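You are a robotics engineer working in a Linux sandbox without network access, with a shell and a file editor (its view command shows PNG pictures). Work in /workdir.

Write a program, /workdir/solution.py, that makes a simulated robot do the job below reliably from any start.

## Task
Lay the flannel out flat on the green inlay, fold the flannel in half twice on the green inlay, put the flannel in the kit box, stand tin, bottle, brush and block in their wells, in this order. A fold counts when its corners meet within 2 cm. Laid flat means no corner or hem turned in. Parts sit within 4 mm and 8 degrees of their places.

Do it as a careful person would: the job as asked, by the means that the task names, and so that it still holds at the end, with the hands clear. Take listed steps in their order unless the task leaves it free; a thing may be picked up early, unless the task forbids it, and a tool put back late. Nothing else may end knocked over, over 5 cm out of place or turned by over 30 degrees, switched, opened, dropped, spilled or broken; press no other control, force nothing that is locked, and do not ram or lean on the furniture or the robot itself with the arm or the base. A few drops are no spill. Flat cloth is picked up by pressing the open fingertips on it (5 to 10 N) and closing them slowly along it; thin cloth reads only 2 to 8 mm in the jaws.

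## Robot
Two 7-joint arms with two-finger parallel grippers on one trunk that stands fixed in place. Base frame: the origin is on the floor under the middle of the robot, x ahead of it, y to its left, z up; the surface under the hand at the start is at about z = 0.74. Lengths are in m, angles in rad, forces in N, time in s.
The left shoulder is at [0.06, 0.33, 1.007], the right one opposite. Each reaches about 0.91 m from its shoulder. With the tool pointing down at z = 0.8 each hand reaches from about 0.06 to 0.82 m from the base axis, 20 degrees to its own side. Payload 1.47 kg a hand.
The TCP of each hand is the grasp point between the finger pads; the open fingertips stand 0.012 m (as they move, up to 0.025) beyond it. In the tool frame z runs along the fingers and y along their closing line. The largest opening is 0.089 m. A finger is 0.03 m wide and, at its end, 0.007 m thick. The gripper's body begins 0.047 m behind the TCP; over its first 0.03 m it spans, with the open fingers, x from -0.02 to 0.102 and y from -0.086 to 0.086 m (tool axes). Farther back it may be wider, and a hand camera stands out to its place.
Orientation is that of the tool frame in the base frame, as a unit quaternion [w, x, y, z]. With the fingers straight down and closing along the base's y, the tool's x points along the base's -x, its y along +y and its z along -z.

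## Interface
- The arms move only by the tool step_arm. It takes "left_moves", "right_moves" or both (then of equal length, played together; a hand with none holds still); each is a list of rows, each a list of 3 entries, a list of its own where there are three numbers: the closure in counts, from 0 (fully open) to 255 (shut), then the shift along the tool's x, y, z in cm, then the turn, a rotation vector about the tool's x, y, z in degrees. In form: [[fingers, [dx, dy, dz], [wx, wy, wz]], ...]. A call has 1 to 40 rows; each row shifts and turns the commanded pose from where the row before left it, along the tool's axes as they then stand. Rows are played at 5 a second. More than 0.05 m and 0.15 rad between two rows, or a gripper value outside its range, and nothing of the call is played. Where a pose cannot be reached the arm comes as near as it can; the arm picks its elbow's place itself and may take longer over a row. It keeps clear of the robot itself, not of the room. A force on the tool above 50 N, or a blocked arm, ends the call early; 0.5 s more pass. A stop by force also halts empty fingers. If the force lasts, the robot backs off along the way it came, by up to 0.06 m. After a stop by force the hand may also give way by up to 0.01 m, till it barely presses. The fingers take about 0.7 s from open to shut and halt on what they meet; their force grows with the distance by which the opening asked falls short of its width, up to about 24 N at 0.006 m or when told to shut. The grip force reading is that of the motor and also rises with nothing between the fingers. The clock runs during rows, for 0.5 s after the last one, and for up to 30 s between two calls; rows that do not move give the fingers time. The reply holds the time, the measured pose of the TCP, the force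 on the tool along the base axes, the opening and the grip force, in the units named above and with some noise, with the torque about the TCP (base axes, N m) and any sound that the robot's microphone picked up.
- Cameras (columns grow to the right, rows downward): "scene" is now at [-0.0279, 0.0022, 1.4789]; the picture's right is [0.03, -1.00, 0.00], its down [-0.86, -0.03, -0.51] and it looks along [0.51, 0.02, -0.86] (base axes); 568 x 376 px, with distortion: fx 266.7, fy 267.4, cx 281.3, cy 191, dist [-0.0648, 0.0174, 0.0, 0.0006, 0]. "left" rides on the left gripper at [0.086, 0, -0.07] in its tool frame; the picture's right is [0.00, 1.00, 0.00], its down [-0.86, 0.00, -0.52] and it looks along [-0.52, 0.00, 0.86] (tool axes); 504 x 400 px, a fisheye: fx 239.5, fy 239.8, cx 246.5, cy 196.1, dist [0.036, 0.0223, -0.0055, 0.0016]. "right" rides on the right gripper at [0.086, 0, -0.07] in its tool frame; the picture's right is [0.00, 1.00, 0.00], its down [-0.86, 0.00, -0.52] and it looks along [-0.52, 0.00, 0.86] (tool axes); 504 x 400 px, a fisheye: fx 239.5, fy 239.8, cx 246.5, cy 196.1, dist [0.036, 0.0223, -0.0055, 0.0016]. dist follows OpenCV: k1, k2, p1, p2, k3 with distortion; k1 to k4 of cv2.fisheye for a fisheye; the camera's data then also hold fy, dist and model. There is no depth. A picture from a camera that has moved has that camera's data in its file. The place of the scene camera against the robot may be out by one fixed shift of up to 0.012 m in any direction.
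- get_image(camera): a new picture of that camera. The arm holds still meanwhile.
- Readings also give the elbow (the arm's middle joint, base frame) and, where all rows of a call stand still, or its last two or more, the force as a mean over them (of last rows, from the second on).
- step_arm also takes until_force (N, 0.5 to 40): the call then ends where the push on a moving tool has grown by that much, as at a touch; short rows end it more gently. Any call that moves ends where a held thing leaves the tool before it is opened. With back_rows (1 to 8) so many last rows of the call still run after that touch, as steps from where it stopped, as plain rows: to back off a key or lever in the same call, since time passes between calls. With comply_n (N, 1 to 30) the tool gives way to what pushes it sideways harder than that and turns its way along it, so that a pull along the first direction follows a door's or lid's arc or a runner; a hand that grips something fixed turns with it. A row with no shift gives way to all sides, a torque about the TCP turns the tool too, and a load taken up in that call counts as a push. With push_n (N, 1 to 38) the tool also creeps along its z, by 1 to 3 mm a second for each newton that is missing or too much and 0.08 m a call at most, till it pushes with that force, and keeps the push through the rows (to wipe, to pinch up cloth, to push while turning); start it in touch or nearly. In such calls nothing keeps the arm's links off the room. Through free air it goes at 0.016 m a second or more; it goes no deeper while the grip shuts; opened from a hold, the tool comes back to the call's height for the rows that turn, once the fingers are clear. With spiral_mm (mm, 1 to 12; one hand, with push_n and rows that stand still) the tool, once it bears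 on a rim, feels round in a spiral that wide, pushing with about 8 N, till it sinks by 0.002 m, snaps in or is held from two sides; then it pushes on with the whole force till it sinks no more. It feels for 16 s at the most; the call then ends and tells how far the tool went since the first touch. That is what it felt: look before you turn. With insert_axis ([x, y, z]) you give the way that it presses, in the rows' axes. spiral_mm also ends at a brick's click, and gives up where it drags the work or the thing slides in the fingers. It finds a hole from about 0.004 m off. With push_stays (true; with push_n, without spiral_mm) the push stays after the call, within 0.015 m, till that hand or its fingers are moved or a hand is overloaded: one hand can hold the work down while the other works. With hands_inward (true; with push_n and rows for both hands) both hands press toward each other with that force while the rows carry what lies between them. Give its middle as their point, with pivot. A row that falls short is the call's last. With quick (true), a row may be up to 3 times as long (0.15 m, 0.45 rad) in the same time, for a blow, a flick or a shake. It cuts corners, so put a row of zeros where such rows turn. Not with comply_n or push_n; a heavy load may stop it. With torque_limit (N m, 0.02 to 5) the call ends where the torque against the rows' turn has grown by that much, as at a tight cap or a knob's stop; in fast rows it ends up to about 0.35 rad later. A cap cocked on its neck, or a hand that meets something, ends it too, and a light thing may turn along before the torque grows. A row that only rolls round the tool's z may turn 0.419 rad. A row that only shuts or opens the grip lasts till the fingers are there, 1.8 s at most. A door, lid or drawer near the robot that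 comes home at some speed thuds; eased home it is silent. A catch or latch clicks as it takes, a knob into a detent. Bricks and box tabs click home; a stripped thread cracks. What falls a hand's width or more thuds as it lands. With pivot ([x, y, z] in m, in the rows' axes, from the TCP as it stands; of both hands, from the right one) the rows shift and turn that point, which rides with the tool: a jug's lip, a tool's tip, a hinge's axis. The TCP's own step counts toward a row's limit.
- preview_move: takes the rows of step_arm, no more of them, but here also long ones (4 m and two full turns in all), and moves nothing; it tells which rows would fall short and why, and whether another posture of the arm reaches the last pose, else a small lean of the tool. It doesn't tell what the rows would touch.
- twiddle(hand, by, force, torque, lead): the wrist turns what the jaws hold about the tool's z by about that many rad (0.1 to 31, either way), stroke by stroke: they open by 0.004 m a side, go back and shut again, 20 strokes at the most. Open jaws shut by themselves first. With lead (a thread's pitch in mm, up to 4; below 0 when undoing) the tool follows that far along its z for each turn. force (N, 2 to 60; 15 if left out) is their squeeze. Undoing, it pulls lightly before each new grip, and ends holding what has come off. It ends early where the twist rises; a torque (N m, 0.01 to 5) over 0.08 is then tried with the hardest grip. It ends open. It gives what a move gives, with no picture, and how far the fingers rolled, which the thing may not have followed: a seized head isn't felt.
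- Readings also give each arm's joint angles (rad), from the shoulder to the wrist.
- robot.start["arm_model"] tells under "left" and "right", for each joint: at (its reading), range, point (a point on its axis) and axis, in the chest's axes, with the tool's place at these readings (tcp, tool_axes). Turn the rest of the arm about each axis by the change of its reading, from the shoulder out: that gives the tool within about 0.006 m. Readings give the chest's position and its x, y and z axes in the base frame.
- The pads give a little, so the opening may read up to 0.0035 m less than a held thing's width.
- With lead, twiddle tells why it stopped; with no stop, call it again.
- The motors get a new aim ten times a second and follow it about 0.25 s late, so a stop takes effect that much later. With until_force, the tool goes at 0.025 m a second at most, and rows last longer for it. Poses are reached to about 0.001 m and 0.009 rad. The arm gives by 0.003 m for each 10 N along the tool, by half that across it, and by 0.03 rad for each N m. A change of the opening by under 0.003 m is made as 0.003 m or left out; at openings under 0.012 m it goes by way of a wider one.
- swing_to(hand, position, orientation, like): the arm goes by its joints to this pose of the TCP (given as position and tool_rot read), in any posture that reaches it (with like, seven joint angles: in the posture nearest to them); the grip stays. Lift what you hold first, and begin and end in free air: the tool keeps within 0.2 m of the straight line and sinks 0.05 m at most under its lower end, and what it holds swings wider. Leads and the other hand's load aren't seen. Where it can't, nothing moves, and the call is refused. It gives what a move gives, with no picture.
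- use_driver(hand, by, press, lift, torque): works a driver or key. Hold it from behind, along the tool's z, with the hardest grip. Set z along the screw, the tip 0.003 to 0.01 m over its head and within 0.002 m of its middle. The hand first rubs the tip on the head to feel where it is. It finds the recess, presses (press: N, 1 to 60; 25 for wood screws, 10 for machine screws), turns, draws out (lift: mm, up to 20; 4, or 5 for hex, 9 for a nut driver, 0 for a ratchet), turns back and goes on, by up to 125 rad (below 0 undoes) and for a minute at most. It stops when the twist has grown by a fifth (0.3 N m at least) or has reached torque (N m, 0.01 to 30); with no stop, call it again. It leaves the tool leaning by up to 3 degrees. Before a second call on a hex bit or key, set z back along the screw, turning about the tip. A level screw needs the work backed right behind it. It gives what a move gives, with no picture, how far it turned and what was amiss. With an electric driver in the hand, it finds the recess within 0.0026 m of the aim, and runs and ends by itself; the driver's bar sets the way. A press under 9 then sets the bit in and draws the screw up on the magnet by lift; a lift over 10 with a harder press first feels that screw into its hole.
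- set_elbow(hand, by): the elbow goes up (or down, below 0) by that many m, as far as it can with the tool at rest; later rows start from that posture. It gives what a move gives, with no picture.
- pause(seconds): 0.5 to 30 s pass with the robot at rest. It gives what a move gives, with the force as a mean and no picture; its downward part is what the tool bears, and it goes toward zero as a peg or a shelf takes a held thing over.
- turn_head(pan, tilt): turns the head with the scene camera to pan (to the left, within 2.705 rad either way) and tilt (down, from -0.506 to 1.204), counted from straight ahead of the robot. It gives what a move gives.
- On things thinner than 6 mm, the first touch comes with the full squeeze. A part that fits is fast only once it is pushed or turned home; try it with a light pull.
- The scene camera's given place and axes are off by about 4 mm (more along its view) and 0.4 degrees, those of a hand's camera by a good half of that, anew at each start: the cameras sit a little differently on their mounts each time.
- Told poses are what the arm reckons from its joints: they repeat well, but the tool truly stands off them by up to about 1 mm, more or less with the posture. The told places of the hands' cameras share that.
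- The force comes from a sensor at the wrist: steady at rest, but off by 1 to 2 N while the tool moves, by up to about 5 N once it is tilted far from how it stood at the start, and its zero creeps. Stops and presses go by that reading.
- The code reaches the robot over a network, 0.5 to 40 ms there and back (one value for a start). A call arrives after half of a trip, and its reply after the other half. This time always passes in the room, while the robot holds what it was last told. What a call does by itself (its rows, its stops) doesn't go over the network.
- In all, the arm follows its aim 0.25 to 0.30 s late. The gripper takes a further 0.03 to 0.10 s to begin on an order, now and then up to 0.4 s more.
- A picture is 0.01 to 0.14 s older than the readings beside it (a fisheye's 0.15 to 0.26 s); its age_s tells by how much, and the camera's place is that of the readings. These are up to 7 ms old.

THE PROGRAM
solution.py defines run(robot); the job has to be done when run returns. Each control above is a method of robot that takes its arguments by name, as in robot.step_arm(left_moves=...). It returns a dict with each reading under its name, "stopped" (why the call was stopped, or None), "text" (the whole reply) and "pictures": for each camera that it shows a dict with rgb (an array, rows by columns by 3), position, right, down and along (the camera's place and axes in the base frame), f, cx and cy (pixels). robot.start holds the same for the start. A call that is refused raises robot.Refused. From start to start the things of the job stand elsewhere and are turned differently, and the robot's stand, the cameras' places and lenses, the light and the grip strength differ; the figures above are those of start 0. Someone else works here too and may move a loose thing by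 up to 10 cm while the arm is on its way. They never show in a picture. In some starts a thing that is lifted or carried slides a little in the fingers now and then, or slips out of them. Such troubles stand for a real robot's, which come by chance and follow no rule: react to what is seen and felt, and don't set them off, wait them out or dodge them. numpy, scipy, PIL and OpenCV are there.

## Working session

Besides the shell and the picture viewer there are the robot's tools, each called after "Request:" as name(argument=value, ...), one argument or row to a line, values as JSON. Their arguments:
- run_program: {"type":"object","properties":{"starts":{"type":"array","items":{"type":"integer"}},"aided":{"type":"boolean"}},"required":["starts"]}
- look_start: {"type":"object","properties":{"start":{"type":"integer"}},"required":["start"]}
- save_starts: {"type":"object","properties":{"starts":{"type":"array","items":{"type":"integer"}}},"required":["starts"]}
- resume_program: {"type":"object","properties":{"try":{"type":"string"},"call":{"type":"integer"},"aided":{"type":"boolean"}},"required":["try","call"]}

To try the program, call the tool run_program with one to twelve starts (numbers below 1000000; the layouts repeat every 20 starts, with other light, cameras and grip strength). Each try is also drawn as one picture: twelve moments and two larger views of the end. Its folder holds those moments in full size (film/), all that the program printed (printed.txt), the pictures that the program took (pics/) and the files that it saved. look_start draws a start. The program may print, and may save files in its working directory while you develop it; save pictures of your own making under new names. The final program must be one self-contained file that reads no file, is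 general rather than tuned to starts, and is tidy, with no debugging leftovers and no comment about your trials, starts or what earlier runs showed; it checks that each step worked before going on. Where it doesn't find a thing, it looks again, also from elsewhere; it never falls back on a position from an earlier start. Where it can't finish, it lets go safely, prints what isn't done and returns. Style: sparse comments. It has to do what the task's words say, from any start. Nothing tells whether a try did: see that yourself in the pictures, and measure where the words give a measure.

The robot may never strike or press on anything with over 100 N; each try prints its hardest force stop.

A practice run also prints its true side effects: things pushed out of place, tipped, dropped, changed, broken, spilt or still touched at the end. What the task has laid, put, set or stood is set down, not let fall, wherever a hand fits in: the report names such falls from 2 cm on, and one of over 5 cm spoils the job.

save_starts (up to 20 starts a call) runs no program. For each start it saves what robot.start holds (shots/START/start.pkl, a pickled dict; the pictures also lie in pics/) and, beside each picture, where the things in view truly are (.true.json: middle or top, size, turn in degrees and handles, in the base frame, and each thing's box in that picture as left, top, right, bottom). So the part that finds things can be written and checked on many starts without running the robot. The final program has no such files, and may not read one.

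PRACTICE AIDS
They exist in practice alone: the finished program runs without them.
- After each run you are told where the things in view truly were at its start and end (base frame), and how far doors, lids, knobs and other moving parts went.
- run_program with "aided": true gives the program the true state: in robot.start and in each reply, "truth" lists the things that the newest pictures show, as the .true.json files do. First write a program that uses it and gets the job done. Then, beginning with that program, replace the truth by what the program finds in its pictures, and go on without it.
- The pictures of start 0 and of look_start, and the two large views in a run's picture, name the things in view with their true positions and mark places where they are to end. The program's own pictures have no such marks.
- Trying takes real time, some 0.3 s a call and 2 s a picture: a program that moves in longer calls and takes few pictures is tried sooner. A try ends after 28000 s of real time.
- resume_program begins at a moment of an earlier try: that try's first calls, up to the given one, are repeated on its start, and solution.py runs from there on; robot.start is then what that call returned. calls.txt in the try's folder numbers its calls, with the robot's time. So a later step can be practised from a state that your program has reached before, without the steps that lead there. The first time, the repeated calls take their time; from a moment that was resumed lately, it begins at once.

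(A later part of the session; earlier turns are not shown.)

```bash
cd /workdir && ls src dev && wc -l src/*.py && cat dev/y3.py && cat dev/param.py
```

```text
dev:
base.py
c.py
cam.py
dry.py
drycloth.py
dryrun.py
dryy.py
e1.py
e10.py
e11.py
e12.py
e13.py
e14.py
e15.py
e16.py
e17.py
e2.py
e3.py
e4.py
e5.py
e6.py
e7.py
e8.py
e9.py
h2.py
h3.py
harness.py
items.py
k.py
k2.py
kin.py
mkstate.py
noitems.py
off.py
p1.py
param.py
plancheck.py
pv.py
s.py
sp.py
tools.py
v.py
w.py
x1.py
x10.py
x11.py
x12.py
x13.py
x2.py
x3.py
x4.py
x5.py
x6.py
x7.py
x8.py
x9.py
y1.py
y2.py
y3.py

src:
00_head.py
10_cam.py
20_kin.py
30_rig.py
40_table.py
50_cloth.py
60_box.py
70_things.py
72_scene.py
75_stow.py
80_pincers.py
85_flannel.py
90_run.py
    78 src/00_head.py
    67 src/10_cam.py
    50 src/20_kin.py
   244 src/30_rig.py
   223 src/40_table.py
    99 src/50_cloth.py
   110 src/60_box.py
   196 src/70_things.py
   140 src/72_scene.py
   278 src/75_stow.py
   242 src/80_pincers.py
   595 src/85_flannel.py
    32 src/90_run.py
  2354 total
# transfer by a wide gather, from a twice-folded moment
P=dict(run='048_start47',pat=True,W=0.07,F=10,stub=0.016,stop=0.024,up=0.008,box=True,side=0.066)
exec(open('/workdir/dev/param.py').read())
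def cor(tag,rig=None,cams=('left',)):
    for c in cams if rig else (): snap(rig,c,tag)
    f=true('flannel')
    if not f: log(tag,None); return
    C=np.array(f['own_corners']); log('C',tag,'xy %.0f'%(1e3*max(norm((a-b)[:2]) for a in C for b in C)),np.round(1e3*(C-(0,0,.74))).astype(int).tolist(),'top',f['top_z'],[rig.width(h) for h in HANDS] if rig else ''); return C
def frame(shape):
    quad=Quad(shape); k=quad.facing(toward(0)); e=unit(quad.corners[(k+1)%4]-quad.corners[k]); return quad.middles[k],e,across(e)
def pair_at(hands,m,e,z,side):
    return {h:hands.pose(h,m+SIDES[h]*side*e,z,bearing(SIDES[h]*e),-SIDES[h]*APART*e) for h in HANDS}
def pat(fl,shape):
    hands,rig=fl.hands,fl.rig; m,e,back=frame(shape)
    st=[hands.raised(pair_at(hands,m+u*back,e,0.004,0.066),z,0.0) for u,z in((0.035,0.05),(0.03,0.022),(0.012,0.014),(0.004,0.004))]
    rig.fly(hands.ways(st[:1])); rig.move(hands.ways(st[1:]),0.012,rest=1); rig.move(hands.ways([hands.raised(hands.poses(),0.07,0.07)])); cor('pat',rig)
def transfer(fl,shape):
    hands,rig,box=fl.hands,fl.rig,fl.scene.box; m,e,back=frame(shape); W=P['W']
    poses=pair_at(hands,m+(P['stub']+W/2)*back,e,0.006,P['side'])
    hands.hover(poses,W); hands.descend(poses,W)
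    hands.press(HANDS,[W,W,*np.linspace(W,P['stop'],7)],P['F']); cor('ridge',rig)
    hands.lift(HANDS,P['up'],rest=1); now=hands.poses()
    rig.move(hands.ways([hands.raised(now,0.0,0.0)]*4+[hands.raised(now,0.03)]*2)); cor('pinched',rig)
    hold=Hold(hands.poses(),APART); hold.span-=0.002
    bay=box.world(Box.BAY); angle=wrap(box.yaw-85,90)+85; on=toward(angle-90); end=0.078-P['stub']-W
    lifted,over=(hold.mid+0.04*back,0.16,hold.angle,0),(bay+(end-0.11)*on,0.16,angle,0)
    carry=[hands.pair(hold,hold.mid+0.02*back,0.09,hold.angle),hands.pair(hold,*lifted),*hands.glide(hold,lifted,over)]
    lay=[hands.pair(hold,bay+(end+u)*on,z,angle) for u,z in((-0.11,0.095),(-0.05,0.06),(-0.02,0.035),(0,0.018))]
    log('go',hands.go(carry,0.04)); cor('hang',rig); log('go',hands.go(lay,0.02)); cor('down',rig)
    hands.press(HANDS,[0,0,*np.linspace(0.014,W+0.008,8)],6,{h:-on for h in HANDS}); hands.lift(HANDS,0.08)
    shape=fl.overview(bay,0.3,0.016); cor('box'); fl.is_in_box(shape)
def run(robot):
    rig,t,sc=boot2(robot,P['run']); fl=Flannel(sc); hands=fl.hands; log(P)
    shape=fl.overview((0.47,0.16)*np.ones(2),0.26,0.008); cor('fold2')
    if P['pat']: pat(fl,shape); shape=fl.overview(shape.mid,0.26,0.008); cor('patted')
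    if P['box']: transfer(fl,shape)
    print(*[l for l in open('log.txt') if not l.startswith(('#','   ','{','C once'))],sep='')
```

Request:
resume_program(
  try="055_start47",
  call=119,
  aided=true,
)

```text
start 47: the program ran to its end; ended at 255 s after 26 calls; force stops 0; side effects: none; picture: runs/056_start47/film.png
truly, at the start (base frame, m): flannel middle [0.433, 0.14, 0.756], its own corners [[0.543, 0.164, 0.741], [0.435, 0.138, 0.741], [0.283, 0.102, 0.741], [0.439, 0.207, 0.741]], 25% lying open; green inlay top [0.47, 0.15, 0.74], turned -90.0 degrees; kit box top [0.402, -0.146, 0.746], turned 175.0 degrees; kit box middle [0.4, -0.179, 0.755], turned 175.0 degrees; polish tin middle [0.594, -0.255, 0.763], turned -42.0 degrees; cleaner bottle middle [0.598, -0.379, 0.751], turned -172.0 degrees; round brush middle [0.594, -0.171, 0.773], turned -83.0 degrees; buffing block middle [0.576, -0.051, 0.752], turned 109.0 degrees; small goods board middle [0.598, -0.207, 0.743], turned -83.0 degrees
truly, at the end (base frame, m): flannel middle [0.387, -0.147, 0.754], its own corners [[0.337, -0.063, 0.755], [0.338, -0.068, 0.754], [0.328, -0.065, 0.747], [0.342, -0.065, 0.747]], 20% lying open; green inlay top [0.47, 0.15, 0.74], turned -90.0 degrees; kit box top [0.402, -0.146, 0.746], turned 175.0 degrees; kit box middle [0.4, -0.179, 0.755], turned 175.0 degrees; polish tin middle [0.594, -0.255, 0.763], turned -42.0 degrees; cleaner bottle middle [0.598, -0.379, 0.751], turned -172.0 degrees; round brush middle [0.594, -0.171, 0.773], turned -83.0 degrees; buffing block middle [0.576, -0.051, 0.752], turned 109.0 degrees; small goods board middle [0.598, -0.207, 0.743], turned -83.0 degrees; purple t-shirt middle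 [0.463, 0.73, 0.772], its own corners (two of the hem, then the upper outer ends) [[0.384, 0.725, 0.741], [0.456, 0.734, 0.741], [0.512, 0.631, 0.741], [0.408, 0.806, 0.741]], the middle of its top edge [0.547, 0.707, 0.745], 20% lying open
VIEW 3 area 0.26 sides [157, 161, 161, 154] diag [221, 227] blunt 7 stray 6 | open 0.25 d [8, 9, 18, 25, 11, 19] 
C fold2 xy 25 [[396, 236, 9], [403, 235, 6], [401, 242, 1], [419, 245, 3]] top 0.77 
C pat xy 18 [[407, 242, 10], [410, 238, 8], [401, 243, 1], [419, 245, 2]] top 0.757 [0.0695, 0.0703]
VIEW 10 area 0.26 sides [158, 156, 160, 158] diag [225, 221] blunt 3 stray 3 | open 0.26 d [5, 12, 18, 15, 11, 13] 
C patted xy 18 [[407, 242, 10], [410, 238, 8], [401, 243, 1], [419, 245, 2]] top 0.757 
C ridge xy 18 [[431, 241, 6], [433, 236, 5], [425, 240, 1], [443, 242, 1]] top 0.776 [0.0244, 0.0248]
C pinched xy 15 [[460, 243, 6], [462, 238, 6], [455, 244, 1], [470, 243, 1]] top 0.809 [0.008, 0.0044]
go True
C hang xy 27 [[269, -63, 95], [278, -68, 94], [288, -68, 79], [296, -66, 93]] top 0.935 [0.0076, 0.0044]
go True
C down xy 15 [[337, -63, 15], [340, -68, 14], [329, -64, 7], [344, -65, 7]] top 0.792 [0.0076, 0.0044]
VIEW 26 area 0.20 sides [154, 127, 161, 114] diag [201, 196] blunt 9 stray 9 | open 0.2 d [5, 13, 14, 10, 12, 9] 
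C box xy 14 [[337, -63, 15], [338, -68, 14], [328, -65, 7], [342, -65, 7]] top 0.783 
FOLDED 2 False
INBOX False [0.082, 0.088]
```

```bash
cd /workdir && python dev/pv.py '056*' 4 0.9 over pat ridge pinched hang down; cat src/80_pincers.py
```

```text
TIP = 0.025
PINCH, WIDE = 0.04, 0.07
ONE_LAYER, TWO_LAYERS = 0.0012, 0.0031
CLOSING = [PINCH, PINCH, PINCH, 0.031, 0.022, 0.0135, 0, 0]
OPENING = [0, 0, 0.014, 0.022, 0.03, 0.038, 0.046, 0.046]


def low_edge(R):
    """Where along their width leaning fingertips bear on the table."""
    return -0.015 * float(np.clip(12 * R[2, 0], -1, 1))


class Hold:
    """Two pinches on the flannel, and how the hands stand to the line from the right one to the left one."""

    def __init__(self, poses, apart=0.0):
        self.apart = apart
        self.edge = {h: low_edge(R) for h, (_, R) in poses.items()}
        left, right = ((poses[h][0] + poses[h][1] @ (self.edge[h], 0, TIP))[:2] for h in HANDS)
        self.mid, self.angle, self.span = (left + right) / 2, bearing(left - right), norm(left - right)
        self.turn = {h: aim_of(R)[0] - self.angle for h, (_, R) in poses.items()}


class Pincers:
    """Pinches cloth up, carries it and lets it go, with one hand or both."""

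    def __init__(self, scene):
        self.scene, self.table, self.rig = scene, scene.table, scene.rig

    def pose(self, hand, xy, z, heading, lean=(0.0, 0.0), edge=None):
        """The tool pose with the fingertips at a height over a place; near the table both are equally high."""
        def place(R):
            x = low_edge(R) if edge is None else edge
            return at(xy, self.table.z + z + 0.015 * abs(R[2, 0]) + x * R[2, 0]) - R @ (x, 0, TIP)

        if z < 0.02:
            try:
                return self.rig.reach(hand, place, heading, lean, toward(heading))
            except Unreachable:
                pass
        p, R = self.rig.reach(hand, place, heading, lean)
        if z < 0.005 and abs(R[2, 1]) > 0.11:
            raise Unreachable
        return p, R

    def pair(self, hold, mid, z, angle, roll=0.0, sway=0.0):
        """Both hands' poses in a hold, their wrists leaning ahead by roll and to the left by sway."""
        e = toward(angle)
        return {h: self.pose(h, mid + SIDES[h] * e * hold.span / 2, z, angle + hold.turn[h],
                             roll * across(e) - (SIDES[h] * hold.apart + sway) * e, hold.edge[h]) for h in HANDS}

    def glide(self, hold, start, end, sway=0.0):
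        """Stages between two stations (middle, height, angle, roll) of a hold."""
        steps = end[0] - start[0], end[1] - start[1], wrap(end[2] - start[2]), end[3] - start[3]
        n = int(max(norm(steps[0]) / 0.1, abs(steps[1]) / 0.12, abs(steps[2]) / 11)) + 1
        return [self.pair(hold, *(old + u * step for old, step in zip(start, steps)), sway) for u in np.arange(1, n + 1) / n]

    def hoist(self, hold, path):
        """Stages that lift the cloth and take it to the first station of a path."""
        up = (hold.mid, 0.17, hold.angle, 0.0)
        return [self.pair(hold, hold.mid, 0.09, hold.angle), self.pair(hold, *up), *self.glide(hold, up, path[0])]

    def along(self, hold, path):
        return [self.pair(hold, *station) for station in path]

    def choose(self, paths, pinches=(None,), apart=0.0, widest=None):
        """The first path that the hands can follow from one of some pinches (None: the present one), and its number."""
        margins = [0.006] if any(pinches) else [0.002, -0.006]
        for margin, path, (k, pinch) in itertools.product(margins, paths, enumerate(pinches)):
            hold = Hold(pinch or self.poses(), apart)
            try:
                stages = self.hoist(hold, path) + self.along(hold, path)
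                if widest:
                    hold.span = widest
                    stages[-len(path):] = self.along(hold, path)
            except Unreachable:
                continue
            if self.feasible(stages, pinch, margin):
                return path, k
        return None, None

    def poses(self):
        return {h: (self.rig.place(h), self.rig.axes(h)) for h in HANDS}

    def raised(self, poses, height, opening=None):
        return {h: (p + UP * height, R, opening) for h, (p, R) in poses.items()}

    def ways(self, stages):
        return {h: [stage[h] for stage in stages] for h in stages[0]}

    def clearance(self, hand, q, opening):
        points, radii = self.rig.balls(hand, q, opening)
        return np.min(self.scene.distance(points[2:]) - radii[2:])

    def feasible(self, stages, start=None, margin=0.006):
        """Whether the arms can go through the stages, from where they are or from some poses."""
        if start and not self.fits(start):
            return False
        q = {h: self.rig.joints(h) for h in HANDS}
        q.update({h: self.rig.posture(h, *pose) for h, pose in (start or {}).items()})
        if any(joints is None for joints in q.values()):
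            return False
        state = start and {h: (*pose, PINCH) for h, pose in {**self.poses(), **start}.items()}
        poses = self.rig.route(self.ways(stages), start=state)
        return self.rig.rehearse(poses, q, self.clearance)[0] > margin

    def holding(self, hands=HANDS):
        return all(self.rig.opening[h] == 0 and self.rig.width(h) > 0.0007 for h in hands)

    def go(self, stages, step=0.035, **options):
        """Carry the cloth through the stages; tells whether it is still held at their end."""
        if not self.feasible(stages, margin=-0.009):
            return False
        stopped = self.rig.move(self.ways(stages), step, 0.1, **options)
        return not stopped and self.rig.arrived(self.ways(stages)) and self.holding(stages[0])

    def hover(self, poses, opening=PINCH):
        ways = self.ways([self.raised(poses, 0.09, opening)])
        if self.rig.fly(ways, drift=0.3):
            return True
        if len(poses) == 2:
            self.table.park()
            return all(self.rig.fly({h: ways[h]}, drift=0.3) for h in ('right', 'left'))
        return False

    def fits(self, poses):
        """Whether the open fingers stand clear of the box and the things."""
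        fingers = finger_balls(PINCH)
        return all(np.min(self.scene.distance(p + fingers[:, :3] @ R.T) - fingers[:, 3]) > 0.012 for p, R in poses.values())

    def press(self, hands, openings, force, staying=None):
        """Keep the fingertips on the table with a force while the jaws move.

        A hand with a direction in staying goes that way by as much as each of its fingers closes.
        """
        moves = {}
        for hand in hands:
            way = self.rig.axes(hand).T @ at((staying or {}).get(hand, (0, 0)), 0) * 100
            widths = np.maximum(np.r_[self.rig.opening[hand], openings], 0.003)
            shifts = [way * (old - new) / 2 + 100 * UP * (fingertip(old) - fingertip(new)) for old, new in zip(widths, widths[1:])]
            moves[hand + '_moves'] = [[counts(w), shift.tolist(), [0, 0, 0]] for w, shift in zip(openings, shifts)]
            self.rig.opening[hand] = openings[-1]
        self.rig.call('step_arm', push_n=force, **moves)

    def wipe(self, hand, out):
        """Press and open the jaws, so that one finger stays while the other one slides outward."""
        side = np.sign(self.rig.axes(hand)[:2, 1] @ out)
        widths = np.r_[0.014, 0.014, np.linspace(0.014, 0.08, 9), 0.08]
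        rows = [[counts(new), [0, 50 * side * (new - old), 100 * (fingertip(old) - fingertip(new))], [0, 0, 0]]
                for old, new in zip(widths, widths[1:])]
        self.rig.opening[hand] = widths[-1]
        self.rig.call('step_arm', push_n=6, **{hand + '_moves': rows})
        self.lift([hand], 0.09)

    def lift(self, hands, height, **options):
        self.rig.move({h: [(self.rig.place(h) + UP * height, None)] for h in hands}, **options)

    def rise(self, hands, aside=None):
        """Lift the hands off cloth that they pressed, and open them wide if it clings."""
        rig = self.rig
        ways = {h: [(rig.place(h) + at((aside or {}).get(h, (0, 0)), 0.02), None)] for h in hands}
        if aside and rig.move(ways, 0.012, until_force=9):
            rig.grip({h: 0.06 for h in hands}, rest=3)
        self.lift(hands, 0.08)

    def descend(self, poses, opening):
        self.rig.move(self.ways([self.raised(poses, 0.03, opening), self.raised(poses, fingertip(opening) - TIP)]), 0.03)

    def gather(self, tries):
        """Push both layers up into a tall ridge, and shut the jaws on it once they are off the table."""
        for poses in tries:
            self.descend(poses, WIDE)
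            self.press(HANDS, [WIDE, WIDE, *np.linspace(WIDE, 0.018, 7)], 10)
            self.lift(HANDS, 0.012, rest=1)
            now = self.poses()
            self.rig.move(self.ways([self.raised(now, 0.0, 0.0)] * 3 + [self.raised(now, 0.035)] * 2))
            if min(map(self.rig.width, HANDS)) > 0.0022:
                return True
            self.unpinch(HANDS, widths=[0, 0, *np.linspace(0.014, WIDE + 0.008, 8)])
        return False

    def pinch(self, tries, force, taken=None, staying=None):
        """Pinch at one set of poses after the other, until each hand holds cloth and passes the test taken."""
        todo = list(tries[0])
        for poses in tries:
            poses = {h: poses[h] for h in todo}
            self.descend(poses, PINCH)
            self.press(todo, CLOSING, force, staying)
            self.lift(todo, 0.04, rest=3)
            todo = [h for h in todo if self.rig.width(h) < ONE_LAYER or (taken and not taken(h))]
            if not todo:
                return True
            self.unpinch([h for h in todo if self.holding([h])], staying)
        return False

    def unpinch(self, hands, staying=None, widths=OPENING):
        """Put a pinch back and smooth it out."""
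        if hands:
            self.lift(hands, self.table.z + TIP + 0.006 - min(self.rig.place(h)[2] for h in hands), step=0.012)
            self.press(hands, widths, 6, staying)
            self.lift(hands, 0.03)

    def release(self, hands=HANDS, onward=(0.0, 0.0)):
        """Open a little and lift the hands away."""
        self.rig.move({h: [(None, None, 0.022), (None, None), (self.rig.place(h) + at(onward, 0.03), None),
                           (self.rig.place(h) + at(onward, 0.1), None)] for h in hands})

    def abandon(self, home):
        """Bring whatever is still held back over the inlay, lower it and let go."""
        rig, z = self.rig, self.table.z
        hands = [h for h in HANDS if self.holding([h])]
        for hand in HANDS:
            if hand not in hands and rig.place(hand)[2] < z + 0.1:
                self.release([hand])
        if not hands:
            return

        def middle():
            return np.mean([rig.place(h) for h in hands], 0)

        def is_down():
            return middle()[2] < z + 0.12 and self.table.on_inlay(middle())

        try:
            if len(hands) == 2:
                hold = Hold(self.poses(), 15.0 * (norm(rig.place('left') - rig.place('right')) < 0.2))
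                high = (hold.mid, 0.3, hold.angle, 0)
                path = [(home + (x, -0.03), height, 90, 0) for x, height in ((-0.14, 0.3), (-0.14, 0.16), (0.0, 0.09), (0.1, 0.015))]
                self.go([self.pair(hold, hold.mid, 0.02, hold.angle)] if is_down() else [
                    self.pair(hold, *high), *self.glide(hold, high, path[0]), *self.along(hold, path)])
            else:
                hand, p = hands[0], middle()
                self.table.park(*set(HANDS) - {hand})
                heading, side = aim_of(rig.axes(hand))[0], np.array([0, SIDES[hand]])
                spots = [(p, 0.02)] if is_down() else [(p, 0.42), (home - 0.1 * side, 0.42), (home + 0.1 * side, 0.03)]
                self.go([{hand: self.pose(hand, xy[:2], height, heading)} for xy, height in spots])
        except Unreachable:
            pass
        if not is_down():
            shifts = [at(xy, z + height) - middle() for xy, height in ((middle(), 0.33), (home, 0.33), (home + (0.05, 0), 0.06))]
            rig.move({h: [(rig.place(h) + shift, None) for shift in shifts] for h in hands}, 0.03)
        self.release(hands)
```

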